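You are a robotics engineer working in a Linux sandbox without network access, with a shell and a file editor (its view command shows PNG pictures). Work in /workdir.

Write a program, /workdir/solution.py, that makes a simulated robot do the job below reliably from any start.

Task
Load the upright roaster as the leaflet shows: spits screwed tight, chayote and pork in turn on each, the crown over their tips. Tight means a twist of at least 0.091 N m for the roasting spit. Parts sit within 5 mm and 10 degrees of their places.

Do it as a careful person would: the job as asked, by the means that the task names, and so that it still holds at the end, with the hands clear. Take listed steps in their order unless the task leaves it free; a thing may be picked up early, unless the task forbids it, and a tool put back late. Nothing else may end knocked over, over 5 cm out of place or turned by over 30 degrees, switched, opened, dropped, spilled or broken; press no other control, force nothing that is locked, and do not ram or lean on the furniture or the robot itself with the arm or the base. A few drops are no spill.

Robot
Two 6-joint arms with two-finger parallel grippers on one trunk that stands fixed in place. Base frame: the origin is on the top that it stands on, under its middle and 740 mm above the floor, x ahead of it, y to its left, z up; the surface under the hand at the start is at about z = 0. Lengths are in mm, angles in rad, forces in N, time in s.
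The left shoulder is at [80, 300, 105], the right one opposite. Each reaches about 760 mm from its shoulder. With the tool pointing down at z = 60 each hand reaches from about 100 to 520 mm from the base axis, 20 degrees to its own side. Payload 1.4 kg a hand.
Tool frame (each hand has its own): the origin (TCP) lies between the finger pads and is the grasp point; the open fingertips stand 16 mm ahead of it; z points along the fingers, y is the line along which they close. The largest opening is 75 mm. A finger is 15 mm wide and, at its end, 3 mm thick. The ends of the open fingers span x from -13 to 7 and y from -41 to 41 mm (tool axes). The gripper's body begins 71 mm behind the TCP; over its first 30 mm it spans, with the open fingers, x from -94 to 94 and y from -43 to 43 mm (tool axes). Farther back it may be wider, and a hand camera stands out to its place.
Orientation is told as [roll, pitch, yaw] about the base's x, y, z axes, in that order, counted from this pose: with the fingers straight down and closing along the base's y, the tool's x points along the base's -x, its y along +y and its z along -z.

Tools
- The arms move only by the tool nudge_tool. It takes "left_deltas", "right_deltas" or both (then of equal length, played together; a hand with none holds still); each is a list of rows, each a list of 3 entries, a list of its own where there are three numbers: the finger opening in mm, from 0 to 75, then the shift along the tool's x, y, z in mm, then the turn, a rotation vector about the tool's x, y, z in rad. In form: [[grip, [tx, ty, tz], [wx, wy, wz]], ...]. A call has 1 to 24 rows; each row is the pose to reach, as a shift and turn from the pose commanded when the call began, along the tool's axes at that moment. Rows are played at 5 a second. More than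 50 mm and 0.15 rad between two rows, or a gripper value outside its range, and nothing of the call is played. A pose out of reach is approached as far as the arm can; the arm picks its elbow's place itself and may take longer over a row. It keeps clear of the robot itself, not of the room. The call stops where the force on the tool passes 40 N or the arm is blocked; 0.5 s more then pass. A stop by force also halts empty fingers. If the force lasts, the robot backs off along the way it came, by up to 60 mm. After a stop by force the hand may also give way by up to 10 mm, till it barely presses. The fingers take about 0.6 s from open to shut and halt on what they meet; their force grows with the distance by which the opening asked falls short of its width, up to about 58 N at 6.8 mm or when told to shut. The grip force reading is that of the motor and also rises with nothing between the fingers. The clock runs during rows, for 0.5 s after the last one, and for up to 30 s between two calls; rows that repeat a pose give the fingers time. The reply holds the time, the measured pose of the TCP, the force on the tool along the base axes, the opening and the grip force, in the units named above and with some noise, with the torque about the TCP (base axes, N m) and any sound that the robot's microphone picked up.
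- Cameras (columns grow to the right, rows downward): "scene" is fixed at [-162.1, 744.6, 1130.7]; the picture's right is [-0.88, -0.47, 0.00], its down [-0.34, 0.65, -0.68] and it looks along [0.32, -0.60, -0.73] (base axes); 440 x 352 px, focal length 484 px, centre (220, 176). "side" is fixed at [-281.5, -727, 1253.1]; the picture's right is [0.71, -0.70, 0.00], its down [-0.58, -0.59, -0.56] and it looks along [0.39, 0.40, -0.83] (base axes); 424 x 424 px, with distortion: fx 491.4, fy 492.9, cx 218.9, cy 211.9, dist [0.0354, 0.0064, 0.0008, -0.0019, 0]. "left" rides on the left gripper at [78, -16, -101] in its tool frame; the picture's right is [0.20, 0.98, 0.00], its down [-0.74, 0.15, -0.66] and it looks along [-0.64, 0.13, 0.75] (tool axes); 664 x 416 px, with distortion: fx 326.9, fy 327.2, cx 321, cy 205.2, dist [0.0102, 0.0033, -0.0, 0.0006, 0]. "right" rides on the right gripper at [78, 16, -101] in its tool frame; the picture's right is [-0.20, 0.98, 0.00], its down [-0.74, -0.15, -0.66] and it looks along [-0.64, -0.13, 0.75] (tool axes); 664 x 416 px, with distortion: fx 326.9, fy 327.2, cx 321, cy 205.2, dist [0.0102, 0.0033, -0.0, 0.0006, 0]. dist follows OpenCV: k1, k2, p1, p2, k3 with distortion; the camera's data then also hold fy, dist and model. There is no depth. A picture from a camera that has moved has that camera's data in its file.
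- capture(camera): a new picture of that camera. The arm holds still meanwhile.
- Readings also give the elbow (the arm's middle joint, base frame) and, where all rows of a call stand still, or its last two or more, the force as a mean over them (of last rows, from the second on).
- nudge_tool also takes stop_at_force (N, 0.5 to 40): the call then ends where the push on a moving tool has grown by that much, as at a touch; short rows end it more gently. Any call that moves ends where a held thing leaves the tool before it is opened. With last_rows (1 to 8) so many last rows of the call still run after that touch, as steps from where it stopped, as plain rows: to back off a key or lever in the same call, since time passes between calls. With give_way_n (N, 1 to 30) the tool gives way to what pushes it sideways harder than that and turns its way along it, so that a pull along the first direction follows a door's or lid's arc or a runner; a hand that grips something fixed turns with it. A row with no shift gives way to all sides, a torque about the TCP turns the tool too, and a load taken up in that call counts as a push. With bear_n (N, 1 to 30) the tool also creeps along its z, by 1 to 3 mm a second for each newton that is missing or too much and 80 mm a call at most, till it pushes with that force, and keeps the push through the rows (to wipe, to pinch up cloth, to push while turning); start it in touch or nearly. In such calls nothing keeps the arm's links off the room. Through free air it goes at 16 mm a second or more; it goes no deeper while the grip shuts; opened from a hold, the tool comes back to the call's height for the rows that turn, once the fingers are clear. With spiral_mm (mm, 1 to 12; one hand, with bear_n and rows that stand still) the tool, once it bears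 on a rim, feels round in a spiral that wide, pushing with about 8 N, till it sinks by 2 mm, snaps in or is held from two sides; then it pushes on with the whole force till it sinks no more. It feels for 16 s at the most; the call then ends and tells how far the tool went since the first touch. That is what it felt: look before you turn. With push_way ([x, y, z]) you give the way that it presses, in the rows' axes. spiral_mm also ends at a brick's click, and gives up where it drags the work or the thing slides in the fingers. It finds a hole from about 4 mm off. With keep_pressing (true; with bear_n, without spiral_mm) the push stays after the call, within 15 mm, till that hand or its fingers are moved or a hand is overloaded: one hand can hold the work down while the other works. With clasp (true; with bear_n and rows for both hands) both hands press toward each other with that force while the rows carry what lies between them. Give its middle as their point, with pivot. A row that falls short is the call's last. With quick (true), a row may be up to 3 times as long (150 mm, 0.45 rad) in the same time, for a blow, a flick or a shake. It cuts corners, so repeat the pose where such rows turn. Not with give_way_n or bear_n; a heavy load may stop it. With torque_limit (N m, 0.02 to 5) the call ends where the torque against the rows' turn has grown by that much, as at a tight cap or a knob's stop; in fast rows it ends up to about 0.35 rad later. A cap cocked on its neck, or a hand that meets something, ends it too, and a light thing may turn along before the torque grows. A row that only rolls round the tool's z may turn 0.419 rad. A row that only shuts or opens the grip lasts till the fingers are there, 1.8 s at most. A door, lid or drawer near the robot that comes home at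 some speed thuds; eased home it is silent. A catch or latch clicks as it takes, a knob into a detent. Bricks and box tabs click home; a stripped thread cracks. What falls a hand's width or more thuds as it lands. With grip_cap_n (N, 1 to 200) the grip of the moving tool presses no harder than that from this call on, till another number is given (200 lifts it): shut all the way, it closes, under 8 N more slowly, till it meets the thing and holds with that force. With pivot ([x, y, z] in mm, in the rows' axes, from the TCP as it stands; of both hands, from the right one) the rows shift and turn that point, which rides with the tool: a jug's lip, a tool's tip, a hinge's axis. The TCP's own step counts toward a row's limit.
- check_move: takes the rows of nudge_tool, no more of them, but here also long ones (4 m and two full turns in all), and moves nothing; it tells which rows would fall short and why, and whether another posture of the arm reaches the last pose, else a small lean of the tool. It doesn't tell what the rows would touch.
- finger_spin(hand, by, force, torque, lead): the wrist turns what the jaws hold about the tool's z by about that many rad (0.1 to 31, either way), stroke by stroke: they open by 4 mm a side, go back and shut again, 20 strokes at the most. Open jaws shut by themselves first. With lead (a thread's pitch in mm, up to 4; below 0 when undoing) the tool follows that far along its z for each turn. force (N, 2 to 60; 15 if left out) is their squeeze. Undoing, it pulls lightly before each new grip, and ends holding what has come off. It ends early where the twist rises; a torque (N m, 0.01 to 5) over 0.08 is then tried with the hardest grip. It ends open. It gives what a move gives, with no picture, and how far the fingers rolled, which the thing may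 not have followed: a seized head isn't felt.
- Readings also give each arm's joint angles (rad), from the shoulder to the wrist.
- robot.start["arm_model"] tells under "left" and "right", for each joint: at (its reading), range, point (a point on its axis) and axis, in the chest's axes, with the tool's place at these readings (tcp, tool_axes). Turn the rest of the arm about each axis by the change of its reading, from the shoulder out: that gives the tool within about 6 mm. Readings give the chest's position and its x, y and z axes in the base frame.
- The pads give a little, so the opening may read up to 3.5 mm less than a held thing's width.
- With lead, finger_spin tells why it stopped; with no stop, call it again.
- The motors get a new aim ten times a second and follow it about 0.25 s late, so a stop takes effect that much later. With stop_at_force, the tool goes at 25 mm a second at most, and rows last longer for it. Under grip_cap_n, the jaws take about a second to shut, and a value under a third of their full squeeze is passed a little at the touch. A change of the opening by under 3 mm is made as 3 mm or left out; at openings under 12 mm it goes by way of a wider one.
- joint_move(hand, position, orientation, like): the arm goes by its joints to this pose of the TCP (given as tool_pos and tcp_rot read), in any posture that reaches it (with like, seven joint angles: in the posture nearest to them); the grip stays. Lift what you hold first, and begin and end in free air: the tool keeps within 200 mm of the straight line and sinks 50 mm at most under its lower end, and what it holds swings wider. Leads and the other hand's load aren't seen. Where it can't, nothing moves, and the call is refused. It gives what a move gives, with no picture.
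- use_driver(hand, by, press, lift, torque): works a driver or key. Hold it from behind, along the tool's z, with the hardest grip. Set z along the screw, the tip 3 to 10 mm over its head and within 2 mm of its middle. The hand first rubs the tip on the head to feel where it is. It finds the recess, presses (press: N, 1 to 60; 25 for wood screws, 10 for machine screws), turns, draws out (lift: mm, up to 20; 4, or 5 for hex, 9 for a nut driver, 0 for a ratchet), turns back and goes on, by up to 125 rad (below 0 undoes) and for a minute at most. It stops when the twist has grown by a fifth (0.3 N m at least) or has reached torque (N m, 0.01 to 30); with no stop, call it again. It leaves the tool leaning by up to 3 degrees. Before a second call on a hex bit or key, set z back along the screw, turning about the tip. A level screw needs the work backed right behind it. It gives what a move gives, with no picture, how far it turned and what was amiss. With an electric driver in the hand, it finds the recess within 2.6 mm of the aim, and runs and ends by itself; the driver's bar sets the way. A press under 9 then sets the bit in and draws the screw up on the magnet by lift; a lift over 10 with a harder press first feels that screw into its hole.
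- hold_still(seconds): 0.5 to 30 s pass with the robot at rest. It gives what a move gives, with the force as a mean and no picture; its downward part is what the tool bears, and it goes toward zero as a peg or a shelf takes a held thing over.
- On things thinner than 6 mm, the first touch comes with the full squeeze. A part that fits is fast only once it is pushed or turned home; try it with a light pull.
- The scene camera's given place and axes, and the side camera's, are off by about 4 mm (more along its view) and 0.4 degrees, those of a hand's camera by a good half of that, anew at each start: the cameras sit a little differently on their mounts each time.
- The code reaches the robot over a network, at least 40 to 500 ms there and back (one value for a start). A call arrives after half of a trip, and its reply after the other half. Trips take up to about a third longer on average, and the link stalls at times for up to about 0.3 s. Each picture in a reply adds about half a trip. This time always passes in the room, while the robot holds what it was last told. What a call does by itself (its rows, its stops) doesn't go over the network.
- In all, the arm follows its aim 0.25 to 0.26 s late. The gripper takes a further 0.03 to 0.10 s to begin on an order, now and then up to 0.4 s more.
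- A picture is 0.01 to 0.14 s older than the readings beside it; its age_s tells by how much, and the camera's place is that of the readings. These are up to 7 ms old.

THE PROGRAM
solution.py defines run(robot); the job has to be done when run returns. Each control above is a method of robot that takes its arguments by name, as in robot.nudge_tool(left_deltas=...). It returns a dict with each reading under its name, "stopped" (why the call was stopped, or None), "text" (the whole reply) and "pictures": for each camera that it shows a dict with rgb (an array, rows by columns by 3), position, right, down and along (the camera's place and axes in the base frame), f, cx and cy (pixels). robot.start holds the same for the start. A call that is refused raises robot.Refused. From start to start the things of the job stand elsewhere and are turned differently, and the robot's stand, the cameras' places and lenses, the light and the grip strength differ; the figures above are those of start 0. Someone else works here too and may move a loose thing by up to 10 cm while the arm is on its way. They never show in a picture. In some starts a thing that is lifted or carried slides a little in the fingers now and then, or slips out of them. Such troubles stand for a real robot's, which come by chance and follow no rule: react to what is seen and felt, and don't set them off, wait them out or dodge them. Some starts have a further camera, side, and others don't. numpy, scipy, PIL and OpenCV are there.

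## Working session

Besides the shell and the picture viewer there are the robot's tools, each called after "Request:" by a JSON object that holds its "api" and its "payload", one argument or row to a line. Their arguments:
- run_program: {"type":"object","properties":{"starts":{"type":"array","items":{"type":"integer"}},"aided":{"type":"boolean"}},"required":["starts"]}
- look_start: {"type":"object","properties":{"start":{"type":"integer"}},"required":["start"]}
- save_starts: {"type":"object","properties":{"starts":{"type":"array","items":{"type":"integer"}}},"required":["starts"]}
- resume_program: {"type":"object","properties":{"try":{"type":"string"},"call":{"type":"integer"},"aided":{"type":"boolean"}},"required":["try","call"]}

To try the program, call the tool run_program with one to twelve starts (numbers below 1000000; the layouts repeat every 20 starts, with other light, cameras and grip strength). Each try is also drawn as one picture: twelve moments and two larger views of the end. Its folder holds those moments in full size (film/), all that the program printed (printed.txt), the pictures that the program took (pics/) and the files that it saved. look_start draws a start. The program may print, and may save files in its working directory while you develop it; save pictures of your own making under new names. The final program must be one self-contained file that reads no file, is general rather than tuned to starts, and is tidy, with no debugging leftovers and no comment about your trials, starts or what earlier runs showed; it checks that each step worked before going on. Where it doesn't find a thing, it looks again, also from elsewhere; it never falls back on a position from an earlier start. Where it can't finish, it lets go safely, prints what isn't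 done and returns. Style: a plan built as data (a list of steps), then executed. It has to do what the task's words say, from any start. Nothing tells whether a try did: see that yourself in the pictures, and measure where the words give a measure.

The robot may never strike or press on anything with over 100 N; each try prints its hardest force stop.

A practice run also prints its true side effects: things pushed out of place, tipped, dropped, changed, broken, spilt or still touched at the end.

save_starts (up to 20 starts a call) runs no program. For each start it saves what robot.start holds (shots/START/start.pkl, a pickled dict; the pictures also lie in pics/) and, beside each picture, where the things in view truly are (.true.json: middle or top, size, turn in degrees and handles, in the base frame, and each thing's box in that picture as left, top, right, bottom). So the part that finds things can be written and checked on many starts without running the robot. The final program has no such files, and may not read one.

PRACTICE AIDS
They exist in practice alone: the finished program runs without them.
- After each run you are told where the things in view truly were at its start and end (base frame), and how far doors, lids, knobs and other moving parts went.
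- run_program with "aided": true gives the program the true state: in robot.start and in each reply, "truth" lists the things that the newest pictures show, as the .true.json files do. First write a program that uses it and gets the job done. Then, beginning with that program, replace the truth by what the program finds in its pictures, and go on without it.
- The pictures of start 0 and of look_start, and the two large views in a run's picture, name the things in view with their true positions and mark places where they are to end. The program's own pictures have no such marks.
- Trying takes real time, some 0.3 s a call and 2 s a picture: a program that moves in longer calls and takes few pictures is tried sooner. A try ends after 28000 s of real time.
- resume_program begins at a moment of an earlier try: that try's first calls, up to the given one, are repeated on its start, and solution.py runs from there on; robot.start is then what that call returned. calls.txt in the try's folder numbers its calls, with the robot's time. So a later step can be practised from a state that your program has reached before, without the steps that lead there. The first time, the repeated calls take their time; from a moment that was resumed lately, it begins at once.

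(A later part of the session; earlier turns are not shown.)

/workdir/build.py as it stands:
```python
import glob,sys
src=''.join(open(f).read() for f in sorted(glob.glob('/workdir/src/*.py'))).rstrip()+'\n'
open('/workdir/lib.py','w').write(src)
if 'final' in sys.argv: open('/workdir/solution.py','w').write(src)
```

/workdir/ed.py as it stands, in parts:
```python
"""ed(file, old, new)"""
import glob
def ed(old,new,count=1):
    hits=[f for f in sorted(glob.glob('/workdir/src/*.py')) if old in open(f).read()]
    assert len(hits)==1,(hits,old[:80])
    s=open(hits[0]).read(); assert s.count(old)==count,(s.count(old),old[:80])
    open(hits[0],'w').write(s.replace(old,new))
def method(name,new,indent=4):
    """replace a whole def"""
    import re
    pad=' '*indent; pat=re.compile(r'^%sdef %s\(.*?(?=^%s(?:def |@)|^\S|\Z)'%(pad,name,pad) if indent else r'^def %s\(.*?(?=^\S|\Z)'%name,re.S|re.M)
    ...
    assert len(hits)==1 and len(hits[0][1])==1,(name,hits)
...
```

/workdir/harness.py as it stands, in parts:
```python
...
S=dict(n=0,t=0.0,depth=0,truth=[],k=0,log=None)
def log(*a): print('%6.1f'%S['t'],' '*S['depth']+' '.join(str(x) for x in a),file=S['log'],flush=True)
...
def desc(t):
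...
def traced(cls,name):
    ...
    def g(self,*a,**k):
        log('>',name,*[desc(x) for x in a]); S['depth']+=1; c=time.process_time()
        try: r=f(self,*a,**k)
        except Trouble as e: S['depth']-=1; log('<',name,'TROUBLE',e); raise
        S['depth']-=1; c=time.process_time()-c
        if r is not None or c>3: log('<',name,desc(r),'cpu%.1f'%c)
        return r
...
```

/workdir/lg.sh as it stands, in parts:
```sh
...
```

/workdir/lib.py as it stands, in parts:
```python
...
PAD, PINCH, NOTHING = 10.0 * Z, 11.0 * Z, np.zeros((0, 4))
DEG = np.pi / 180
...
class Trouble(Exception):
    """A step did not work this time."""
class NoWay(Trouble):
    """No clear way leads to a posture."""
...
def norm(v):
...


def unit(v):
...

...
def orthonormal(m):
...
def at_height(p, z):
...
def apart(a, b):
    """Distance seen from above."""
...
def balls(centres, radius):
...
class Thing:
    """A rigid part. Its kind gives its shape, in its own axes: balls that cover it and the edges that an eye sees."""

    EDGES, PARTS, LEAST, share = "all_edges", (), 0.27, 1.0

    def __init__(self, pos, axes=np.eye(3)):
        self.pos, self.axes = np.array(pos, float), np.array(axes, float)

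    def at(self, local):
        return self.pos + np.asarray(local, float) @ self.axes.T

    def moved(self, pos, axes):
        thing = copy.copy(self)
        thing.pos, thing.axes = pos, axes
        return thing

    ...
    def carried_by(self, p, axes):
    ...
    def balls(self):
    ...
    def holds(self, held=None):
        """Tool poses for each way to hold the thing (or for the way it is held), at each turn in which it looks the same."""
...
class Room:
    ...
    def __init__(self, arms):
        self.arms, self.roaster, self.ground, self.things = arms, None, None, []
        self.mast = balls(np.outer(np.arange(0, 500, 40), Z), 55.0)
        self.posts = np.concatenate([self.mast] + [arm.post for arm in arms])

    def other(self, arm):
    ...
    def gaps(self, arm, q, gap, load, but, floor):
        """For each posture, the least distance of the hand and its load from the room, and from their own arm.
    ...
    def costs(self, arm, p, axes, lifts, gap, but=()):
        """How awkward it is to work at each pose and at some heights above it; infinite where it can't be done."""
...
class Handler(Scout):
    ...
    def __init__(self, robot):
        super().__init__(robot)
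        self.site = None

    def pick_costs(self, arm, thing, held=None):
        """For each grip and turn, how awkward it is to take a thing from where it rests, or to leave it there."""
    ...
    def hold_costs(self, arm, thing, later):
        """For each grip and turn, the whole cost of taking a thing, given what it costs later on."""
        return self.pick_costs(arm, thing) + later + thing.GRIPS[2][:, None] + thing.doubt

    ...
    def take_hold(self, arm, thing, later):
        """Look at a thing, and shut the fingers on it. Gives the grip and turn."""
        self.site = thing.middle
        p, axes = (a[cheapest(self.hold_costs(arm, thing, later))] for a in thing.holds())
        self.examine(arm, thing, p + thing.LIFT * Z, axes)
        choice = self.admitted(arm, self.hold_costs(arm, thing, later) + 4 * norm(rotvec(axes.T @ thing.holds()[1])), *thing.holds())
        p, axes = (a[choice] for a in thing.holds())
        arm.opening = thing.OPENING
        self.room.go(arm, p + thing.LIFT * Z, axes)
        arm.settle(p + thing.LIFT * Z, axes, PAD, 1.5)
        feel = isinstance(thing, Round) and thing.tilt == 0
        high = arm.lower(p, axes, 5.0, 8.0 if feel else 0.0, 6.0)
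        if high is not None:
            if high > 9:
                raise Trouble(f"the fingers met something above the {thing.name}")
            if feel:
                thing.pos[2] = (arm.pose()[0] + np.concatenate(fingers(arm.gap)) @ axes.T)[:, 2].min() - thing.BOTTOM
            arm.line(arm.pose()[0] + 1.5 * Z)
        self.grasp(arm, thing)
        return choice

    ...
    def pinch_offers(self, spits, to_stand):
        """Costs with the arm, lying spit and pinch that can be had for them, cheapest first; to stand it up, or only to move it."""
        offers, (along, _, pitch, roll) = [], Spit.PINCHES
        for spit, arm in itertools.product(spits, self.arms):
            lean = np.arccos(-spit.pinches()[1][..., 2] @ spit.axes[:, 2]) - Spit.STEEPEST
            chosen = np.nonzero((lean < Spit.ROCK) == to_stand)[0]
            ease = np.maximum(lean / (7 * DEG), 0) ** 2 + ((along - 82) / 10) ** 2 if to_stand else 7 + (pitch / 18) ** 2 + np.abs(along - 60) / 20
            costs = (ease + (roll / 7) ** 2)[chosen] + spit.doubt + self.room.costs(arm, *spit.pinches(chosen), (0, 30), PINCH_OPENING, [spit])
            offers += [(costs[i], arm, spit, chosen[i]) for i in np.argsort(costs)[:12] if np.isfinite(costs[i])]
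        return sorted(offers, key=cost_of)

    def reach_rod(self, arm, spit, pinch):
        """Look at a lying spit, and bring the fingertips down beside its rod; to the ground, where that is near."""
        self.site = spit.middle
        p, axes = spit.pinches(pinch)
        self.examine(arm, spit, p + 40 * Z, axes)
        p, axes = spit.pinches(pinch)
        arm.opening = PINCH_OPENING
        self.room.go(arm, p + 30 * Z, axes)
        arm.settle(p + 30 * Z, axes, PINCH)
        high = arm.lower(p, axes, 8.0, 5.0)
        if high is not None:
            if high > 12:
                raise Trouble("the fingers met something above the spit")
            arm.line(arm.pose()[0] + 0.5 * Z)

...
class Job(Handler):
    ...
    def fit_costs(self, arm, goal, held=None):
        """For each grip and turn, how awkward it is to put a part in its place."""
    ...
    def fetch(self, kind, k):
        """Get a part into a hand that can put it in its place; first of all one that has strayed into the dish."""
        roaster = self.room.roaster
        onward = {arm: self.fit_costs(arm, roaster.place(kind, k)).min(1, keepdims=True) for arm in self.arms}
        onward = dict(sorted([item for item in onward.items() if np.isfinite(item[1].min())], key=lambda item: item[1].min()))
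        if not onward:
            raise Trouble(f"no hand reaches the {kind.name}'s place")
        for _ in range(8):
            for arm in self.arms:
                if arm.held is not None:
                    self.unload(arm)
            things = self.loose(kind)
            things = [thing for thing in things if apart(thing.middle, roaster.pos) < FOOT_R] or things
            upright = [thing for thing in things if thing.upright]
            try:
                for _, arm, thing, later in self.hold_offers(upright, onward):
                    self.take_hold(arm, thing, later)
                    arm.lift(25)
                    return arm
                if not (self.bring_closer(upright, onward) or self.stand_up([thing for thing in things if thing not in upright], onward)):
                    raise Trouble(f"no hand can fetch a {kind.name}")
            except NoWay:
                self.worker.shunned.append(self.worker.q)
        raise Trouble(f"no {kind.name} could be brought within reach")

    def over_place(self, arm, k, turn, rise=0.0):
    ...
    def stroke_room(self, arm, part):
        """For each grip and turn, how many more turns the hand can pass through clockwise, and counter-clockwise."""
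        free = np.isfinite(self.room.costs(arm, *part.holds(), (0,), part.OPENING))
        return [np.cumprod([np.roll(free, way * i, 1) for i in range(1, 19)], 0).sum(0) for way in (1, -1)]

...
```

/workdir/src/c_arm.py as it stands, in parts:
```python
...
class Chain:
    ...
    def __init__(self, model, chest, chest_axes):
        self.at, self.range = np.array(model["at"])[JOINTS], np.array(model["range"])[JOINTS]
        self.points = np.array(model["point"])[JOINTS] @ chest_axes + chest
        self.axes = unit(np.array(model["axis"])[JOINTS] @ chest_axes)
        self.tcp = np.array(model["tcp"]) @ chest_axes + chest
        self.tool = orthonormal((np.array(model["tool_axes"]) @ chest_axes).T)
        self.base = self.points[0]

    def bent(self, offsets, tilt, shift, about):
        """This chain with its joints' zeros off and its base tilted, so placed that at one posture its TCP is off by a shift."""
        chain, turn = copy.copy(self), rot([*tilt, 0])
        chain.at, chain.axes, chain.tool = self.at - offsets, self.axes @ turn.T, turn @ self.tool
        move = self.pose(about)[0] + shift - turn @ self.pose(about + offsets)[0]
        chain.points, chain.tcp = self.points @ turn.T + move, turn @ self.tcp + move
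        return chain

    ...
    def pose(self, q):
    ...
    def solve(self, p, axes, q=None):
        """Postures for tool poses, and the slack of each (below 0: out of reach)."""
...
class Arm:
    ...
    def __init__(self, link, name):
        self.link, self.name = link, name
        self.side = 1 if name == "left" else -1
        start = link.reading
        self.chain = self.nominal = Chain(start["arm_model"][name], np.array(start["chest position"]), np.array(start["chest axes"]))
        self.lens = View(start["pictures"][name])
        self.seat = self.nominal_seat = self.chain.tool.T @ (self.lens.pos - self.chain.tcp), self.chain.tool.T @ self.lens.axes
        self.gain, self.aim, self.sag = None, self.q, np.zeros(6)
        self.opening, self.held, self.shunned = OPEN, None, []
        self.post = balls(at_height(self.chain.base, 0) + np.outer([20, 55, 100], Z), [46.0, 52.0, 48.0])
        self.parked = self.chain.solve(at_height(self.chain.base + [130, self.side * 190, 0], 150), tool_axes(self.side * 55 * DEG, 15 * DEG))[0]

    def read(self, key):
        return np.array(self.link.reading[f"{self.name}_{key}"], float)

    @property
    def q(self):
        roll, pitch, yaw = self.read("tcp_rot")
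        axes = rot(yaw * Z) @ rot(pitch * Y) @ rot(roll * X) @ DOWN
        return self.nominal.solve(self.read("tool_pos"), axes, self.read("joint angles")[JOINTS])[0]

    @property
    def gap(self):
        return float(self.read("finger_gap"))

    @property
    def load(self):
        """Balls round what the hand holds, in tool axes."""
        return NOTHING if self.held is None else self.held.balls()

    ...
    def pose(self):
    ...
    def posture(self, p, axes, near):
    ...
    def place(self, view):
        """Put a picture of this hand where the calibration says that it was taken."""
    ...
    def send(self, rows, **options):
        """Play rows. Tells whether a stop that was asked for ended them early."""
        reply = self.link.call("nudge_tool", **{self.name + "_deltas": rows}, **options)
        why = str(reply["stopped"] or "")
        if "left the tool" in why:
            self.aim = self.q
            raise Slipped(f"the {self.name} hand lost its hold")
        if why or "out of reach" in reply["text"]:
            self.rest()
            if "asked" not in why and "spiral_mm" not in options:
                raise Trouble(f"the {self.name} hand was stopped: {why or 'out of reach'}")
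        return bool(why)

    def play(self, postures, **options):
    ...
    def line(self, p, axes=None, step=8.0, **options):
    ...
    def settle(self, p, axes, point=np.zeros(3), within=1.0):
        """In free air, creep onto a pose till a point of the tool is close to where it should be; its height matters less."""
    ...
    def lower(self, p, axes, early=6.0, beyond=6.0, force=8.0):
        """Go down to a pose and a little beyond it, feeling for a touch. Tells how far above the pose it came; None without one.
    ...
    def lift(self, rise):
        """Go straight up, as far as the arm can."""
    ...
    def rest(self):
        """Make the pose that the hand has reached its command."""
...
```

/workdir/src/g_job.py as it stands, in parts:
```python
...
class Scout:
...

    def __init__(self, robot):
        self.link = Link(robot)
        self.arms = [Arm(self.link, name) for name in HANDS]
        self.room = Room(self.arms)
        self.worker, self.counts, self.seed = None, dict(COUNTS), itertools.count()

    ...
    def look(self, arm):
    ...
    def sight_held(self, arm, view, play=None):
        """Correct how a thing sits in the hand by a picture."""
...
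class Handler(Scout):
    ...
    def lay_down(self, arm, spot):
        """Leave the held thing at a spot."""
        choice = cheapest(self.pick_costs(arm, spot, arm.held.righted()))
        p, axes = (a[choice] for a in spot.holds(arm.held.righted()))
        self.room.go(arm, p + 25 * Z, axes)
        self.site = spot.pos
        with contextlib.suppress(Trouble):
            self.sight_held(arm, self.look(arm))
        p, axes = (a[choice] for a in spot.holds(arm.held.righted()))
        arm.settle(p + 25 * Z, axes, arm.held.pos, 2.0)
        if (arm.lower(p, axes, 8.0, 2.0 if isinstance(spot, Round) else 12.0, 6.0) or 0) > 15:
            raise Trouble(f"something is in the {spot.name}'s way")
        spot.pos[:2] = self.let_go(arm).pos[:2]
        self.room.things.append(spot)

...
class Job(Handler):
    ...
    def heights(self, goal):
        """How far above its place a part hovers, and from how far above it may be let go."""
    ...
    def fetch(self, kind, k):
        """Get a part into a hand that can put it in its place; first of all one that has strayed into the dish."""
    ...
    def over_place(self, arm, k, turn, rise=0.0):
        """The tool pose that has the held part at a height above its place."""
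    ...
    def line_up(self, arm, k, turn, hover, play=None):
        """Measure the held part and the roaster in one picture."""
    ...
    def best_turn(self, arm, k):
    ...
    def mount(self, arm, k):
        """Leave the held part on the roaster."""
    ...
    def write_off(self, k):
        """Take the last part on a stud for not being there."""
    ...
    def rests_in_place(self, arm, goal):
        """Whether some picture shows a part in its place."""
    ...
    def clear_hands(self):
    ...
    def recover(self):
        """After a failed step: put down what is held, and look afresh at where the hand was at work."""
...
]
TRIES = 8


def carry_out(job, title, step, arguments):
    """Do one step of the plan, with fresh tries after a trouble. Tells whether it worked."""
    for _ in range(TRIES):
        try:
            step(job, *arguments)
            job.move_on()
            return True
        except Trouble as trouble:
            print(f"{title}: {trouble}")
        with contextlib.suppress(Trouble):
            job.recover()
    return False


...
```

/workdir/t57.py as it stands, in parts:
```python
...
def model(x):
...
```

```bash
cd /workdir && ./lg.sh 048_start76 15 -a | head -40; ./tr.sh 048_start66 5 16;  ./tr.sh 048_start66 3 8
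```

```text
2099.6 === step 15 put a chayote round on spit 3 (layer 3) call 3802
2099.6 > slip_on Chayote 2
2099.6 > fetch Chayote 2
2099.6 > take_hold left chayo@[145. 301.5 8.5] tilt0 yaw-0 arr
2099.6 > examine left chayo@[145. 301.5 8.5] tilt0 yaw-0 [149.2 301.5 45.6] arr
2104.5 #3805 l 16 p [175.4 297.7 51.2] F [1.8 0.2 -0.5] Tz 0.04 gap 75.0 0.0 
2104.5 fit 3806_073_chayo chayo@[145. 303.5 8.5] tilt0 yaw-0 moved [0. 2. 0.] turn [0. 0. 0.] share 0.52 vs truth [-8. 0.5 -0.5] tilt0 yaw84
2104.5 < take_hold TROUBLE no grip is within reach
2104.5 > take_hold left chayo@[145. 303.5 8.5] tilt0 yaw-0 arr
2104.5 > examine left chayo@[145. 303.5 8.5] tilt0 yaw-0 [149.3 303.5 45.6] arr
2106.7 #3810 l 3 p [175.7 299.8 51.2] F [0.3 -0.2 -0.9] Tz 0.01 gap 75.0 0.1 
2106.7 fit 3811_074_chayo chayo@[145.1 303.6 8.5] tilt0 yaw-0 moved [0.1 0.2 0.] turn [0. 0. 0.] share 0.52 vs truth [-7.9 0.6 -0.5] tilt0 yaw84
2106.7 < take_hold TROUBLE no grip is within reach
2106.7 > take_hold left chayo@[145.1 303.6 8.5] tilt0 yaw-0 arr
2106.7 > examine left chayo@[145.1 303.6 8.5] tilt0 yaw-0 [149.4 303.6 45.6] arr
2108.8 #3815 l 3 p [176.4 300.1 51.5] F [-0.4 -0.1 -1.1] Tz 0.06 gap 75.0 0.1 
2108.8 fit 3816_075_chayo chayo@[145. 303.4 8.5] tilt0 yaw-0 moved [-0.1 -0.2 0.] turn [0. 0. 0.] share 0.53 vs truth [-8. 0.4 -0.5] tilt0 yaw84
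2108.8 < take_hold TROUBLE no grip is within reach
2108.8 > take_hold left chayo@[145. 303.4 8.5] tilt0 yaw-0 arr
2108.8 > examine left chayo@[145. 303.4 8.5] tilt0 yaw-0 [149.3 303.4 45.6] arr
2111.1 #3820 l 3 p [176.5 300.2 51.5] F [-0.1 -0.1 -0.5] Tz 0.04 gap 75.0 0.1 
2111.1 fit 3821_076_chayo chayo@[145.8 304.1 8.5] tilt0 yaw-0 moved [0.8 0.7 0.] turn [0. 0. 0.] share 0.52 vs truth [-7.2 1.1 -0.5] tilt0 yaw84
2111.1 < take_hold TROUBLE no grip is within reach
2111.1 > take_hold left chayo@[145.8 304.1 8.5] tilt0 yaw-0 arr
2111.1 > examine left chayo@[145.8 304.1 8.5] tilt0 yaw-0 [150. 304.1 45.6] arr
2113.3 #3825 l 3 p [178.4 300.6 51.4] F [-0.5 -0.5 0.2] Tz 0.04 gap 75.0 0.0 
2113.3 fit 3826_077_chayo chayo@[145.2 303.6 8.5] tilt0 yaw-0 moved [-0.6 -0.6 0.] turn [0. 0. 0.] share 0.52 vs truth [-7.8 0.6 -0.5] tilt0 yaw84
2113.3 < take_hold TROUBLE no grip is within reach
2113.3 > take_hold left chayo@[145.2 303.6 8.5] tilt0 yaw-0 arr
2113.3 > examine left chayo@[145.2 303.6 8.5] tilt0 yaw-0 [149.5 303.6 45.6] arr
2115.4 #3830 l 3 p [178.2 300.7 51.4] F [1.4 -0.3 0.6] Tz -0.02 gap 75.0 0.1 
2115.4 fit 3831_078_chayo chayo@[145.2 303.5 8.5] tilt0 yaw-0 moved [-0.1 -0.1 0.] turn [0. 0. 0.] share 0.51 vs truth [-7.8 0.5 -0.5] tilt0 yaw84
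2115.4 < take_hold TROUBLE no grip is within reach
2115.4 > take_hold left chayo@[145.2 303.5 8.5] tilt0 yaw-0 arr
2115.4 > examine left chayo@[145.2 303.5 8.5] tilt0 yaw-0 [149.4 303.5 45.6] arr
2117.6 #3835 l 3 p [178.2 300.4 51.4] F [-0.2 -0.5 0.7] Tz 0.02 gap 75.0 0.1 
2117.6 fit 3836_079_chayo chayo@[145.1 303.1 8.5] tilt0 yaw-0 moved [-0.1 -0.4 0.] turn [0. 0. 0.] share 0.51 vs truth [-7.9 0.1 -0.5] tilt0 yaw84
2117.6 < take_hold TROUBLE no grip is within reach
2117.6 > take_hold left chayo@[145.1 303.1 8.5] tilt0 yaw-0 arr
2117.6 > examine left chayo@[145.1 303.1 8.5] tilt0 yaw-0 [149.3 303.1 45.6] arr
2039.5 < lower 3.95
2040.4 #4846 l 2 p [305.3 356.7 28.7] F [0. 0.6 -1.9] gap 54.0 0.2 {'stops so far': 1}
2043.0 #4847 l 6 {'grip_cap_n': 3} p [305.8 356.8 29.] F [-0.4 0.3 0.5] gap 39.2 2.4 {'stops so far': 1}
2043.0 < take_hold [11,5]
2044.6 #4848 l 5 p [305.7 357.1 53.3] F [-0.2 0.3 -1.5] gap 39.2 1.7 {'stops so far': 1}
2044.6 < fetch left
2044.6 > line_up left 2 16 66.00
2044.6 > peek left [306.3 -88.9 149.4] arr arr
2049.8 #4851 l 21 p [311.5 -92.5 167.9] F [-2.1 4.4 -2.7] gap 39.2 1.8 {'stops so far': 1}
2049.8 fit 4852_073_chayo chayo@[308.1 -90.8 155.6] tilt2 yaw-126 moved [-3. 3.8 -0.4] turn [-0.8 -0.8 -0.] share 0.61 vs truth [1.1 2.2 -0.4] tilt1 y
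2049.8 fit 4852_074_roast roast@[339.2 -51. 0.] tilt0 yaw-7 moved [-1.4 0.3 0.] turn [0. 0. -0.3] share 0.54 vs truth [0.2 3. 0.] tilt0 yaw-97
2052.0 #4853 l 7 p [311.1 -94.8 147.] F [-0.5 -0.8 0.8] gap 39.2 2.2 {'stops so far': 1}
2052.0 < settle [-0.7 -0.2 0.7]
2056.4 #4854 l 19 {'s': 5.0} p [311.3 -94.3 124.9] F [-0.7 0.4 -2.3] gap 39.2 1.4 {'stops so far': 1}
2056.4 fit 4855_075_chayo chayo@[307.2 -91.9 113.2] tilt2 yaw-127 moved [0.1 0.2 0.3] turn [-1.6 -2. -0.] share 0.55 vs truth [0.2 2.1 1.2] tilt1 yaw-
2058.7 #4856 l 9 {'s': 6} p [311.3 -94.8 100.3] F [-1.4 2.6 -1.7] gap 29.2 0.1 STOP 6 (left hand): the held thing left the tool
1845.1 > fetch Chayote 2
1845.1 > take_hold left chayo@[165.9 374.2 8.5] tilt0 yaw0 arr
1845.1 > examine left chayo@[165.9 374.2 8.5] tilt0 yaw0 [163.8 377.9 45.6] arr
1845.1 > peek left [163.8 377.9 45.6] arr arr
1850.9 #3564 l 22 p [162.4 372.2 87.7] F [-0.5 -0.9 -1.2] gap 74.7 0.1 STOP 21 (left hand): the arm was blocked (arm near the robot's body)
1851.7 #3565 joint l p [161.7 371. 88.5] F [0.6 0.8 0.5] gap 74.7 0.0 {'stops so far': 1}
1851.7 < examine TROUBLE the left hand was stopped: STOP 21 (left hand): the arm was blocked (arm near the robot's body)
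1851.7 < take_hold TROUBLE the left hand was stopped: STOP 21 (left hand): the arm was blocked (arm near the robot's body)
```

```bash
cd /workdir && cat fits.py | head -30 && python3 fits.py 048_start76 3806 3811 420 2 && ls runs/048_start76/pics | tail -3
```

```text
"""fits.py run [first last] [mm px cols]: sheet of fits"""
import sys,glob,pickle
from harness import *
from ds import sheet
d=sorted(glob.glob(f'/workdir/runs/{sys.argv[1]}*'))[-1]; a,b=(int(x) for x in sys.argv[2:4]) if len(sys.argv)>3 else (0,9999)
px=int(sys.argv[4]) if len(sys.argv)>4 else 300; cols=int(sys.argv[5]) if len(sys.argv)>5 else 4; key=sys.argv[6] if len(sys.argv)>6 else ''
ims=[]
for f in sorted(glob.glob(d+'/fits/*'+key+'*.pkl')):
    n=int(f.split('/')[-1].split('_')[0])
    if a<=n<=b:
        t,v,ways,_,_,r,_=pickle.load(open(f,'rb')); v=fat(v)
        mm={Spit:75,Crown:80,Roaster:125}.get(type(r),38); mid=r.at(50*Z) if isinstance(r,Spit) else r.at(60*Z) if isinstance(r,Roaster) and r.stacks[0] else r.middle
        im=crop(v,mid,mm,px,[(drawn(r,v),(0,0,255))]); cv2.putText(im,f.split('/')[-1][:-4]+' %.2f'%r.share,(2,12),0,.45,(0,255,255),1); ims.append(im)
sheet(ims,cols); print(len(ims))
2
785_right.png
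798_right.json
798_right.png
```

View /workdir/v/a.png

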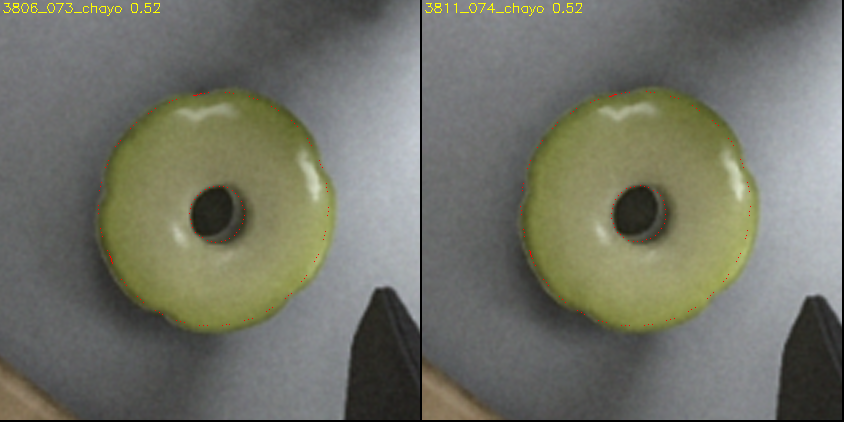

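```bash
cd /workdir && cat > t62.py <<'E'
import sys,glob,pickle
from harness import *
def load(run,step):
    for f in sorted(glob.glob(f'runs/{run}/ck_*')):
        i,job,tr=pickle.load(open(f,'rb'))
        if i==step: return job,tr,f
if __name__=='__main__':
  for run,pos in (('048_start76',(145,303.5,8.5)),('048_start67',(142,245,8.5))):
    job,tr,f=load(run,15); print(f,[a.chain.points[0] for a in job.arms],job.arms[0].chain.base)
    t=[t for t in job.room.things if type(t) is Chayote][0]; print(desc(t)); t.pos=np.array(pos,float)
    for arm in job.arms:
        c=job.pick_costs(arm,t); later=job.fit_costs(arm,job.room.roaster.place(Chayote,2)).min(1)
        print(arm.name,'later',later)
        for g,k in zip(*np.nonzero(np.isfinite(c))):
            p,a=(x[g,k] for x in t.holds()); q,s=arm.chain.solve(p,a)
            print('  pitch',-30+5*g,'turn',15*k,'cost %.1f'%c[g,k],q/DEG,'slack %.2f'%s,job.room.gaps(arm,q,54,NOTHING,[t],None)[0])
E
python3 t62.py | cut -c1-160 | head -70; ./lg.sh 048_start67 15 | head -12
```

```text
runs/048_start76/ck_3802.pkl [array([ 36. , 299.5,  65.5]), array([  64.2, -310.4,   65.5])] [ 59.7 300.1  64.1]
chayo@[145.  301.5   8.5] tilt0 yaw-0
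left later [1.8 3.5 inf inf inf inf inf inf inf inf inf 1.9 1.3 1.  0.9]
  pitch -25 turn 0 cost 20.6 [ -0.4   7.6 134.   67.9  90.2  -3.4] slack 0.21 [ 3.9 -3.6]
  pitch -20 turn 30 cost 16.9 [-14.9   0.7 138.3  65.1  84.9  11.2] slack 0.17 [ 3.9 -0.4]
  pitch -20 turn 45 cost 8.8 [-22.1  -1.4 140.2  64.5  82.4  18.6] slack 0.15 [ 3.9 11.1]
  pitch -20 turn 60 cost 18.0 [-29.2  -4.3 142.9  63.7  80.   26.2] slack 0.13 [3.9 1.3]
  pitch -15 turn 45 cost 9.6 [-20.5  -7.1 142.6  62.9  83.8  20.7] slack 0.12 [7.2 7.6]
  pitch -15 turn 60 cost 19.5 [-27.  -10.  145.   62.6  81.9  29. ] slack 0.10 [ 7.2 -1.2]
  pitch -10 turn 45 cost 11.4 [-18.7 -12.9 145.   61.6  85.4  23. ] slack 0.09 [9.5 5.1]
  pitch -5 turn 45 cost 13.1 [-16.4 -18.8 147.3  60.5  87.4  25.5] slack 0.06 [10.   3.5]
  pitch 0 turn 45 cost 15.8 [-13.6 -24.6 149.5  59.7  89.7  28.4] slack 0.03 [10.5  2.2]
right later [0.8 0.8 0.8 0.8 0.9 1.  1.2 1.  0.9 0.9 0.8 0.8 0.7 0.7 0.7]
runs/048_start67/ck_3987.pkl [array([ 57.6, 296.2,  63.3]), array([  58.8, -306. ,   64.7])] [ 60.  299.9  64.2]
chayo@[137.  244.    8.5] tilt0 yaw0
left later [inf inf inf inf inf inf inf inf inf inf inf inf inf inf 1.6]
  pitch -30 turn 240 cost 14.9 [ 82.5  -5.1 148.4  59.8 105.1 -36.3] slack 0.13 [4.9 1.6]
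  pitch -30 turn 255 cost 13.0 [ 73.3  -0.3 144.1  60.8 102.5 -30.8] slack 0.17 [4.9 3.6]
  pitch -25 turn 0 cost 10.4 [ 14.3   3.1 137.8  62.5  81.   10.2] slack 0.22 [6.9 6.2]
  pitch -25 turn 15 cost 4.2 [  6.2   1.  140.   61.7  78.3  16.5] slack 0.20 [ 3.9 21.4]
  pitch -25 turn 30 cost 9.1 [ -2.   -2.1 142.9  60.8  75.6  22.9] slack 0.17 [3.9 9.5]
  pitch -25 turn 45 cost 15.2 [-10.4  -6.1 146.4  60.   73.2  29.2] slack 0.13 [3.9 1.7]
  pitch -25 turn 60 cost 19.7 [-18.9 -11.2 150.4  59.6  70.9  35.6] slack 0.08 [ 3.9 -2.7]
  pitch -25 turn 240 cost 15.6 [ 79.7 -11.2 149.7  59.6 103.2 -40.2] slack 0.11 [7.2 0.3]
  pitch -25 turn 255 cost 11.8 [ 71.2  -6.2 145.9  60.  100.9 -33.9] slack 0.15 [7.2 4.5]
  pitch -25 turn 270 cost 20.3 [ 62.9  -2.2 142.5  60.9  98.3 -27.6] slack 0.19 [ 6.9 -4.6]
  pitch -20 turn 0 cost 10.9 [ 15.2  -2.7 140.3  60.8  81.9  11.5] slack 0.20 [8.8 5.8]
  pitch -20 turn 15 cost 3.9 [  7.6  -4.8 142.3  60.3  79.5  18.5] slack 0.17 [ 8.2 19.3]
  pitch -20 turn 30 cost 9.4 [ -0.1  -7.9 144.9  59.8  77.2  25.6] slack 0.14 [8.2 7.6]
  pitch -20 turn 45 cost 15.6 [ -7.8 -12.  148.   59.5  75.1  32.8] slack 0.11 [8.2 0.2]
  pitch -20 turn 60 cost 19.6 [-15.5 -17.2 151.5  59.7  73.2  40. ] slack 0.06 [ 8.2 -3.3]
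  pitch -20 turn 240 cost 16.6 [ 76.4 -17.2 150.9  59.6 101.  -44.5] slack 0.09 [ 8.8 -0.7]
  pitch -20 turn 255 cost 13.2 [ 68.7 -12.  147.5  59.5  98.9 -37.3] slack 0.13 [8.8 2.7]
  pitch -20 turn 270 cost 16.9 [ 61.   -8.  144.5  59.8  96.7 -30.2] slack 0.16 [ 8.8 -1.5]
  pitch -15 turn 0 cost 11.1 [ 16.3  -8.6 142.8  59.3  82.8  13. ] slack 0.17 [9.2 5.5]
  pitch -15 turn 15 cost 4.9 [  9.3 -10.7 144.5  59.1  80.9  20.8] slack 0.15 [ 9.2 17.1]
  pitch -15 turn 30 cost 11.0 [  2.3 -13.8 146.7  59.   79.   28.7] slack 0.12 [9.2 5.4]
  pitch -15 turn 45 cost 17.0 [ -4.6 -17.8 149.4  59.2  77.3  36.7] slack 0.08 [ 9.2 -1.2]
  pitch -15 turn 60 cost 20.6 [-11.4 -23.  152.4  60.   75.8  44.9] slack 0.04 [ 9.2 -3.8]
  pitch -15 turn 240 cost 17.8 [ 72.3 -22.9 151.9  59.8  98.3 -49.3] slack 0.06 [ 9.2 -1.7]
  pitch -15 turn 255 cost 15.1 [ 65.6 -17.8 149.   59.1  96.7 -41.1] slack 0.10 [9.2 0.7]
  pitch -15 turn 270 cost 20.3 [ 58.6 -13.8 146.4  59.   94.9 -33.2] slack 0.13 [ 9.2 -4.7]
  pitch -10 turn 0 cost 12.5 [ 17.6 -14.6 145.2  58.   84.   14.7] slack 0.14 [9.5 3.4]
  pitch -10 turn 15 cost 6.1 [ 11.3 -16.7 146.6  58.1  82.6  23.3] slack 0.12 [ 9.5 14.5]
  pitch -10 turn 30 cost 13.1 [  5.2 -19.6 148.5  58.5  81.2  32.1] slack 0.09 [9.5 3. ]
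  pitch -10 turn 45 cost 18.7 [ -0.8 -23.5 150.7  59.2  80.   41.1] slack 0.06 [ 9.5 -2.5]
  pitch -10 turn 60 cost 22.8 [ -6.4 -28.3 153.1  60.4  79.   50.5] slack 0.02 [ 9.5 -4.1]
  pitch -10 turn 240 cost 19.3 [ 67.5 -28.2 152.7  60.2  95.1 -54.8] slack 0.04 [ 9.5 -2.5]
  pitch -10 turn 255 cost 17.3 [ 61.8 -23.4 150.3  59.   94.  -45.4] slack 0.08 [ 9.5 -1.4]
  pitch -10 turn 270 cost 20.5 [ 55.8 -19.6 148.2  58.4  92.7 -36.5] slack 0.10 [ 9.5 -4.8]
  pitch -5 turn 0 cost 14.8 [ 19.3 -20.9 147.6  57.   85.3  16.6] slack 0.10 [10.   0.9]
  pitch -5 turn 15 cost 7.6 [ 13.9 -22.7 148.7  57.5  84.6  26.1] slack 0.08 [10.  11.4]
  pitch -5 turn 30 cost 15.8 [  8.7 -25.3 150.1  58.2  83.8  35.9] slack 0.06 [10.   0.3]
  pitch -5 turn 45 cost 20.8 [  3.8 -28.7 151.8  59.4  83.2  46.1] slack 0.03 [10.  -3.6]
  pitch -5 turn 255 cost 20.0 [ 57.2 -28.7 151.5  59.2  90.8 -50.3] slack 0.05 [10.  -3.5]
  pitch -5 turn 270 cost 19.2 [ 52.3 -25.3 149.9  58.1  90.2 -40.2] slack 0.07 [10.  -3.3]
  pitch 0 turn 0 cost 16.2 [ 21.4 -27.2 149.8  56.3  87.   18.7] slack 0.07 [10.5 -0.2]
  pitch 0 turn 15 cost 9.9 [ 17.  -28.7 150.6  57.1  87.   29.4] slack 0.05 [10.5  7.9]
  pitch 0 turn 30 cost 19.5 [ 13.  -30.8 151.6  58.3  87.   40.4] slack 0.03 [10.5 -2.4]
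  pitch 0 turn 270 cost 18.3 [ 48.1 -30.8 151.4  58.1  87.1 -44.5] slack 0.04 [10.5 -1.8]
  pitch 5 turn 0 cost 17.7 [ 24.  -33.6 152.   56.   89.   21.3] slack 0.03 [ 9.9 -0.3]
  pitch 5 turn 15 cost 15.2 [ 20.9 -34.6 152.4  57.1  89.9  33.3] slack 0.02 [9.9 3.9]
right later [0.9 0.9 0.9 1.  1.1 1.3 1.7 1.6 1.1 1.  0.9 0.8 0.8 0.7 0.7]
  pitch 40 turn 135 cost 3.5 [ 74.2  53.6  54.2  49.7  57.4 -53.2] slack 0.06 [ 7.4 50. ]
1871.1 === step 15 put a chayote round on spit 3 (layer 3) call 3987
1871.1 > slip_on Chayote 2
1871.1 > fetch Chayote 2
1871.1 > take_hold right chayo@[137. 244. 8.5] tilt0 yaw0 arr
1871.1 > examine right chayo@[137. 244. 8.5] tilt0 yaw0 [141.6 239.5 44.2] arr
1875.5 fit 3991_074_chayo chayo@[135.8 246.4 8.5] tilt0 yaw0 moved [-1.2 2.4 0.] turn [0. 0. 0.] share 0.55 vs truth [-6.2 1.4 -0.5] tilt0 yaw-138
1875.5 < take_hold TROUBLE no grip is within reach
1875.5 > bring_closer [chayo@[135.8 246.4 8.5] tilt0 yaw0] {right,left}
1875.5 > take_hold left chayo@[135.8 246.4 8.5] tilt0 yaw0 arr
1875.5 > examine left chayo@[135.8 246.4 8.5] tilt0 yaw0 [139.1 247.3 45.9] arr
1875.5 < examine TROUBLE no clear way for the right hand
1875.5 < take_hold TROUBLE no clear way for the right hand
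```

```bash
cd /workdir && python3 - <<'E'
import re,glob
for f in sorted(glob.glob('runs/048*/log.txt')):
    L=open(f).read().split('\n'); out=[]; cur=None
    for l in L:
        m=re.search(r'gap ([\d.]+) ([\d.]+)',l)
        if not m or '#' not in l: continue
        g,fo=float(m[1]),float(m[2])
        if "'grip_cap_n': 3}" in l: cur=[fo]; out.append(cur)
        elif cur is not None:
            if 'left the tool' in l: cur.append('LOST' if fo<1 else 'alarm')
            if g<36 or g>45: cur=None
            else: cur.append(fo)
    print(f[9:16],' | '.join('%.1f>%.1f%s'%(c[0],min(x for x in c if not isinstance(x,str)),''.join(' '+x for x in c if isinstance(x,str))) for c in out))
E
./tr.sh 048_start64 1 6; ./tr.sh 048_start65 3 6; ./tr.sh 048_start65 4 6; ./tr.sh 048_start76 4 6
```

```text
start61 4.9>3.9 | 6.9>6.3 | 6.2>6.2 | 7.2>6.3 | 7.5>6.3 | 6.3>6.0 | 7.3>4.2 | 3.7>3.7 | 4.7>4.7 | 5.6>5.1 | 6.8>5.7 | 3.9>3.9 | 6.5>5.9 | 4.3>4.3
start64 6.5>6.1 | 6.5>5.9 | 5.7>5.6 | 5.6>5.0 | 2.8>2.8 LOST | 7.0>6.6 | 5.6>5.5 | 3.7>3.6 | 5.0>4.4 | 6.3>6.1 | 2.7>2.3 | 4.0>3.3 | 6.9>6.2 | 6.5>5.5 | 7.2>3.2 | 3.8>3.4
start65 5.3>5.1 | 7.1>7.0 | 3.8>3.4 | 3.6>3.3 LOST | 5.1>5.1 LOST | 6.3>6.2 | 4.0>3.7 | 3.0>2.6 | 6.3>5.3 | 3.3>3.3 | 4.9>4.0 | 6.8>5.8 | 3.6>3.4 | 5.8>5.8 | 6.3>5.9
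start66 5.2>5.0 | 6.3>5.6 | 3.0>2.2 | 3.1>2.6 | 3.9>3.5 | 4.0>3.8 | 5.9>5.3 | 4.2>3.3 | 3.2>2.7 | 2.4>1.4 LOST
start67 3.8>3.6 | 3.8>3.3 | 7.1>6.9 | 5.0>4.4 | 4.0>3.9 | 5.2>5.2 | 5.8>4.8 | 5.4>4.9
start68 3.6>3.6 | 6.7>5.5 | 4.1>4.0 | 7.2>7.2 | 5.6>4.5 | 5.1>4.7 | 5.5>5.5 | 2.4>1.9 | 5.3>4.7 | 5.9>5.9 | 3.1>3.1 | 5.5>5.3
start72 5.6>5.6 | 5.2>4.8 | 3.7>3.5 | 3.4>2.6 | 2.4>2.3 | 4.3>3.6 | 4.0>4.0 | 6.3>6.3 | 2.2>1.8 | 4.4>3.6 | 6.0>5.4 | 4.2>4.0 | 6.5>6.5
start76 3.4>3.0 | 6.9>6.9 | 7.3>7.3 LOST | 6.2>5.8 | 3.1>2.7 | 6.8>6.4 | 4.7>3.9 | 3.4>1.7 | 6.4>5.7
2156.6 #3733 l 5 p [261. -117.9 58.3] F [0.4 -0.5 -1.] gap 38.6 3.0 
2156.6 < fetch left
2156.6 > line_up left 1 1 83.00
2156.6 > peek left [315.3 103.1 147.9] arr arr
2160.8 #3737 l 14 p [284.3 -83.8 161.] F [-0.4 -0.6 -0.2] gap 9.9 0.0 STOP 6 (left hand): the held thing left the tool
2160.8 < line_up TROUBLE the left hand lost its hold
1889.3 #2074 r 5 p [323.7 -418.3 52.6] F [1.2 0.5 -1.5] gap 39.6 3.3 
1889.3 < fetch right
1889.3 > line_up right 0 23 83.00
1889.3 > peek right [392.6 -46.6 149.8] arr arr
1892.9 #2077 r 14 p [422. -226.9 123.2] F [0.6 0.1 0.5] gap 18.4 0.0 STOP 8 (right hand): the held thing left the tool
1892.9 < line_up TROUBLE the right hand lost its hold
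2022.8 #2443 r 5 p [391.2 -319.1 50.5] F [1.2 0.2 -2.3] gap 38.5 5.4 
2022.8 < fetch right
2022.8 > line_up right 0 3 83.00
2022.8 > peek right [391.5 -47.3 148.8] arr arr
2026.5 #2446 r 11 p [416.5 -103.3 142.6] F [2.3 0.6 1.5] gap 16.6 0.2 STOP 8 (right hand): the held thing left the tool
2026.5 < line_up TROUBLE the right hand lost its hold
1784.4 #3535 l 5 p [284.5 258.1 55.] F [-0.1 0.1 -2.1] gap 37.4 7.4 
1784.4 < fetch left
1784.4 > line_up left 2 16 100.00
1784.4 > peek left [318. -89. 150.4] arr arr
1788.6 #3539 l 24 p [335.3 99.5 161.] F [-1. 1.2 -1.2] gap 18.7 0.0 STOP 13 (left hand): the held thing left the tool
1788.6 < line_up TROUBLE the left hand lost its hold
```

```bash
cd /workdir && cat > e9.py <<'E'
from ed import *
ed('''        self.tool = orthonormal((np.array(model["tool_axes"]) @ chest_axes).T)
        self.base = self.points[0]
''','''        self.tool = orthonormal((np.array(model["tool_axes"]) @ chest_axes).T)

    @property
    def base(self):
        return self.points[0]
''')
ed('''        move = self.pose(about)[0] + shift''','''        chain.range = np.clip(self.range - offsets[:, None], self.range[:, :1], self.range[:, 1:])
        move = self.pose(about)[0] + shift''')
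ed('''        self.post = balls(at_height(self.chain.base, 0) + np.outer([20, 55, 100], Z), [46.0, 52.0, 48.0])
''','')
ed('''    @property
    def load(self):''','''    @property
    def post(self):
        """Balls round the arm's first joint."""
        return balls(at_height(self.chain.base, 0) + np.outer([20, 55, 100], Z), [46.0, 52.0, 48.0])

    @property
    def load(self):''')
ed('''        self.posts = np.concatenate([self.mast] + [arm.post for arm in arms])
''','''
    @property
    def posts(self):
        return np.concatenate([self.mast] + [arm.post for arm in self.arms])
''')
ed('''            self.rest()
            if "asked" not in why''','''            self.rest()
            if "robot's body" in why:
                self.shunned.append(self.aim)
                raise NoWay(f"the {self.name} arm came too near the robot's body")
            if "asked" not in why''')
# refusals
ed('''    EDGES, PARTS, LEAST, share = "all_edges", (), 0.27, 1.0
''','''    EDGES, PARTS, LEAST, share, balked = "all_edges", (), 0.27, 1.0, ()
''')
ed('''        thing.pos, thing.axes = pos, axes
        return thing''','''        thing.pos, thing.axes, thing.balked = pos, axes, ()
        return thing''')
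ed('''    @property
    def doubt(self):
        """A cost for going after a thing that the pictures barely bore out."""
        return 60 * max(self.LEAST + 0.09 - self.share, 0)
''','''    def doubt(self, arm):
        """A cost for going after a thing that the pictures barely bore out, or that the arm has found no way to."""
        return 60 * max(self.LEAST + 0.09 - self.share, 0) + (0, 5, np.inf)[min(self.balked.count(arm), 2)]
''')
ed('thing.GRIPS[2][:, None] + thing.doubt','thing.GRIPS[2][:, None] + thing.doubt(arm)')
ed('+ spit.doubt + self','+ spit.doubt(arm) + self')
ed('''        self.site = thing.middle
        p, axes = (a[cheapest''','''        self.site, self.quarry = thing.middle, thing
        p, axes = (a[cheapest''')
ed('''        self.site = spit.middle
''','''        self.site, self.quarry = spit.middle, spit
''')
ed('''        super().__init__(robot)
        self.site = None
''','''        super().__init__(robot)
        self.site = self.quarry = None
''')
ed('''            except NoWay:
                self.worker.shunned.append(self.worker.q)
''','''            except NoWay:
                self.worker.shunned.append(self.worker.q)
                self.quarry.balked += (self.worker,)
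''')
ed('''        free = np.isfinite(self.room.costs(arm, *part.holds(), (0,), part.OPENING))
''','''        free = np.isfinite(self.room.costs(arm, *part.holds(), (0,), part.OPENING)) & (arm.chain.solve(*part.holds())[1] > 0.035)
''')
E
python3 e9.py && sed -n '/def calibrate(arm/,$p' src/*.py | head -70; grep -n "def calibrate" src/*.py
```

```text
def calibrate(arm, sightings, foot, first):
    """Fit the arm's errors and its camera's seat to several sightings of the dish. Gives the dish and the misfit.

    The first arm tells where the dish is; the second is placed so that it agrees.
    """
    play = np.array([0.1, 0.08, 0.08, 0.12, 0.15, 0.4]) * DEG
    tips, tip_pixels = fingertip_pixels(arm, [view for view, _ in sightings])
    q = np.array([view.q for view, _ in sightings])
    home = arm.nominal.solve(at_height(arm.nominal.base, 130) + 340 * X, DOWN)[0]
    local, whiten = [], []
    for view, s in sightings:
        local.append((view.axes.T @ (s["origin"] - view.pos), view.axes.T @ s["axes"]))
        _, _, axes, points = arm.chain.links(view.q)
        jac = np.concatenate([axes, np.cross(axes, s["origin"] - points)], 1).T * play
        spread = np.linalg.inv(s["information"] + np.diag([1, 1, 1e-3, 1e-4, 1e-4, 1e-4])) * 0.7 ** 2
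        whiten.append(np.linalg.inv(np.linalg.cholesky(spread + jac @ jac.T + np.diag([1e-6] * 3 + [0.1] * 3))))
    origins, frames = (np.array(a) for a in zip(*local))
    yaw = bearing(sightings[0][1]["axes"][:, 0])
    yaw = yaw if first else yaw + wrap(bearing(foot.axes[:, 0]) - yaw, 120 * DEG)
    sigma = np.concatenate([np.array([1.5, 1, 1, 3, 2, 3, 1, 1]) * DEG, [2.5, 2.5, 3] if first else [15, 15, 3],
                            [2.0] * 3, [0.2 * DEG] * 3, [50, 50, 1] if first else [0.05, 0.05, 1e-4]])
    mean = np.concatenate([np.zeros(17), foot.pos[:2], [yaw]])

    def residuals(x):
        arm.chain = arm.nominal.bent(x[:6], x[6:8], x[8:11], home)
        arm.seat = arm.nominal_seat[0] + x[11:14], arm.nominal_seat[1] @ rot(x[14:17])
        pos, axes = arm.camera(*arm.chain.pose(q))
        turns = rotvec(axes @ frames @ rot(-x[19] * Z))
        errors = np.concatenate([turns, pos + np.einsum("nij,nj->ni", axes, origins) - at_height(x[17:19], 0)], 1)
        seat = (arm.lens.pixel((tips - arm.seat[0]) @ arm.seat[1]) - tip_pixels).ravel() / 0.5
        return np.concatenate([np.einsum("nij,nj->ni", whiten, errors).ravel(), seat])

    x = mean
    for soft in (100.0, 10.0, 2.5):
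        x, r, _ = robust_fit(residuals, x, np.minimum(sigma / 300, 0.01), sigma, mean, soft=soft)
    return Roaster(x[17:19], x[19]) if first else foot, float(np.sqrt(np.mean(np.minimum(r ** 2, 25))))


# ---------------------------------------------------------------- the parts' shapes
def balls(centres, radius):
    centres = np.reshape(centres, (-1, 3))
    return np.column_stack([centres, np.broadcast_to(radius, len(centres))])


def between(a, b):
    """The gap between two sets of balls."""
    return np.min(norm(a[..., None, :3] - b[:, :3]) - a[..., None, 3] - b[:, 3], axis=(-1, -2), initial=np.inf)


def stroke(a, b, count, weight=1.0):
    """Points along a straight edge, with tangents as long as each point counts."""
    a, b = np.array(a, float), np.array(b, float)
    return a + (b - a) * (np.arange(count)[:, None] + 0.5) / count, np.tile(weight * (b - a) / count, (count, 1))


def hoop(centre, radius, count, weight=1.0):
    out = heading(np.arange(count) * 2 * np.pi / count)
    return centre + radius * out, np.cross(Z, out) * weight * radius * 2 * np.pi / count


def flanks(eye, radius, low, high, count):
    """The two lines that a cylinder round z shows to each eye."""
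    spread = np.arccos(np.minimum(radius / apart(eye, 0 * Z), 1))
    points, tangents = stroke(low * Z, high * Z, count)
    return [(points + radius * heading(bearing(eye) + side * spread)[:, None], -side * tangents) for side in (-1, 1)]


def drum(eye, radius, low, high, count=24, rounded=0.0):
    """The edges that a solid cylinder shows; with rounded rims, only its outline."""
    radius, low, high = radius - rounded, low + rounded, high - rounded
src/d_foot.py:118:def calibrate(arm, sightings, foot, first):
src/g_job.py:84:    def calibrate(self, arm, first):
```

```bash
cd /workdir && cat > e9.py <<'E'
from ed import *
ed('''    def __init__(self, robot):
        super().__init__(robot)
        self.site = self.quarry = None

''','''    site = quarry = None  # where the hand is at work, and what it went for last

''')
method('slip_on','''    def thread(self, arm, k):
        """Bring the held part's hole over the tip, and lead it down as far as the hand has room."""
        kind, turn = type(arm.held), self.best_turn(arm, k)
        hover, _ = self.heights(self.room.roaster.place(kind, k))
        for nudge in (0, 0, 2.5, -2.5):
            self.line_up(arm, k, turn, hover)
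            p, axes = self.over_place(arm, k, turn, hover - 24)
            p = p + nudge * unit(axes[:, 0] * [1, 1, 0])
            arm.settle(p + 20 * Z, axes, arm.held.pos)
            before = arm.held.pos
            if arm.lower(p, axes, 20.0, 0.0, 5.0) is None:
                self.sight_held(arm, self.look(arm))
                if norm(arm.held.pos - before) < 4:
                    break
            arm.lift(24)
        else:
            raise Trouble(f"the {kind.name} doesn't go over the tip")
        rises = np.arange(hover - 24, 1.5, -1.0)
        p, axes = self.over_place(arm, k, turn)
        clear = self.room.gaps(arm, arm.posture(p + np.outer(rises, Z), axes, arm.q), kind.WIDTH + 12, NOTHING, (), None)[:, 0] > 4
        arm.line(p + rises[max(np.cumprod(clear).sum() - 1, 0)] * Z, axes, step=5.0, stop_at_force=6)

    def slip_on(self, kind, k):
        """Put a round on a spit, or the crown on all three. One that slips from the fingers right over its place may yet land there."""
        arm = self.fetch(kind, k)
        try:
            self.thread(arm, k)
        except Slipped:
            if apart(arm.held.carried_by(*arm.pose()).pos, self.room.roaster.place(kind, k).pos) > 25:
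                raise
        goal, self.site = self.room.roaster.place(kind, k), self.room.roaster.pos
        self.mount(arm, k)
        if not self.rests_in_place(arm, goal):
            self.write_off(k)
            raise Trouble(f"the {kind.name} isn't in its place")
''')
ed('''TRIES = 8
''','''TRIES = 8
MISHAPS = Trouble, ArithmeticError, LookupError, ValueError
''')
ed('''        except Trouble as trouble:
            print(f"{title}: {trouble}")
        with contextlib.suppress(Trouble):
            job.recover()''','''        except MISHAPS as trouble:
            print(f"{title}: {trouble}")
        with contextlib.suppress(*MISHAPS):
            job.recover()''')
ed('''            with contextlib.suppress(Trouble):
                job.clear_hands()''','''            with contextlib.suppress(*MISHAPS):
                job.clear_hands()''')
E
python3 e9.py && python3 - <<'E'
s=open('/workdir/harness.py').read()
s=s.replace("""log('<',name,'TROUBLE',e); raise
""","""log('<',name,'TROUBLE',e); raise
        except Exception: S['depth']-=1; log('<',name,'BUG',traceback.format_exc()[-700:]); print('BUG in',name); raise
""")
open('/workdir/harness.py','w').write(s)
E
python3 build.py && sed -n '/def rests_in_place/,/return False/p' src/g_job.py | head -3; ls runs/048_start67/ck_* | tail -2; ls runs/048_start76/ck_* | tail -1; ls runs/048_start66/ck_* | tail -1
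```

```text
    def rests_in_place(self, arm, goal):
        """Whether some picture shows a part in its place."""
        p, axes = arm.pose()
runs/048_start67/ck_3948.pkl
runs/048_start67/ck_3987.pkl
runs/048_start76/ck_3802.pkl
runs/048_start66/ck_3558.pkl
```

```bash
cd /workdir && cat cfg.json solution.py; free -m | head -2
```

```text
{"stock":1}
import sys
sys.path.insert(0,'/workdir')
from harness import run
               total        used        free      shared  buff/cache   available
Mem:            3984         383        3521          13         334        3601
```

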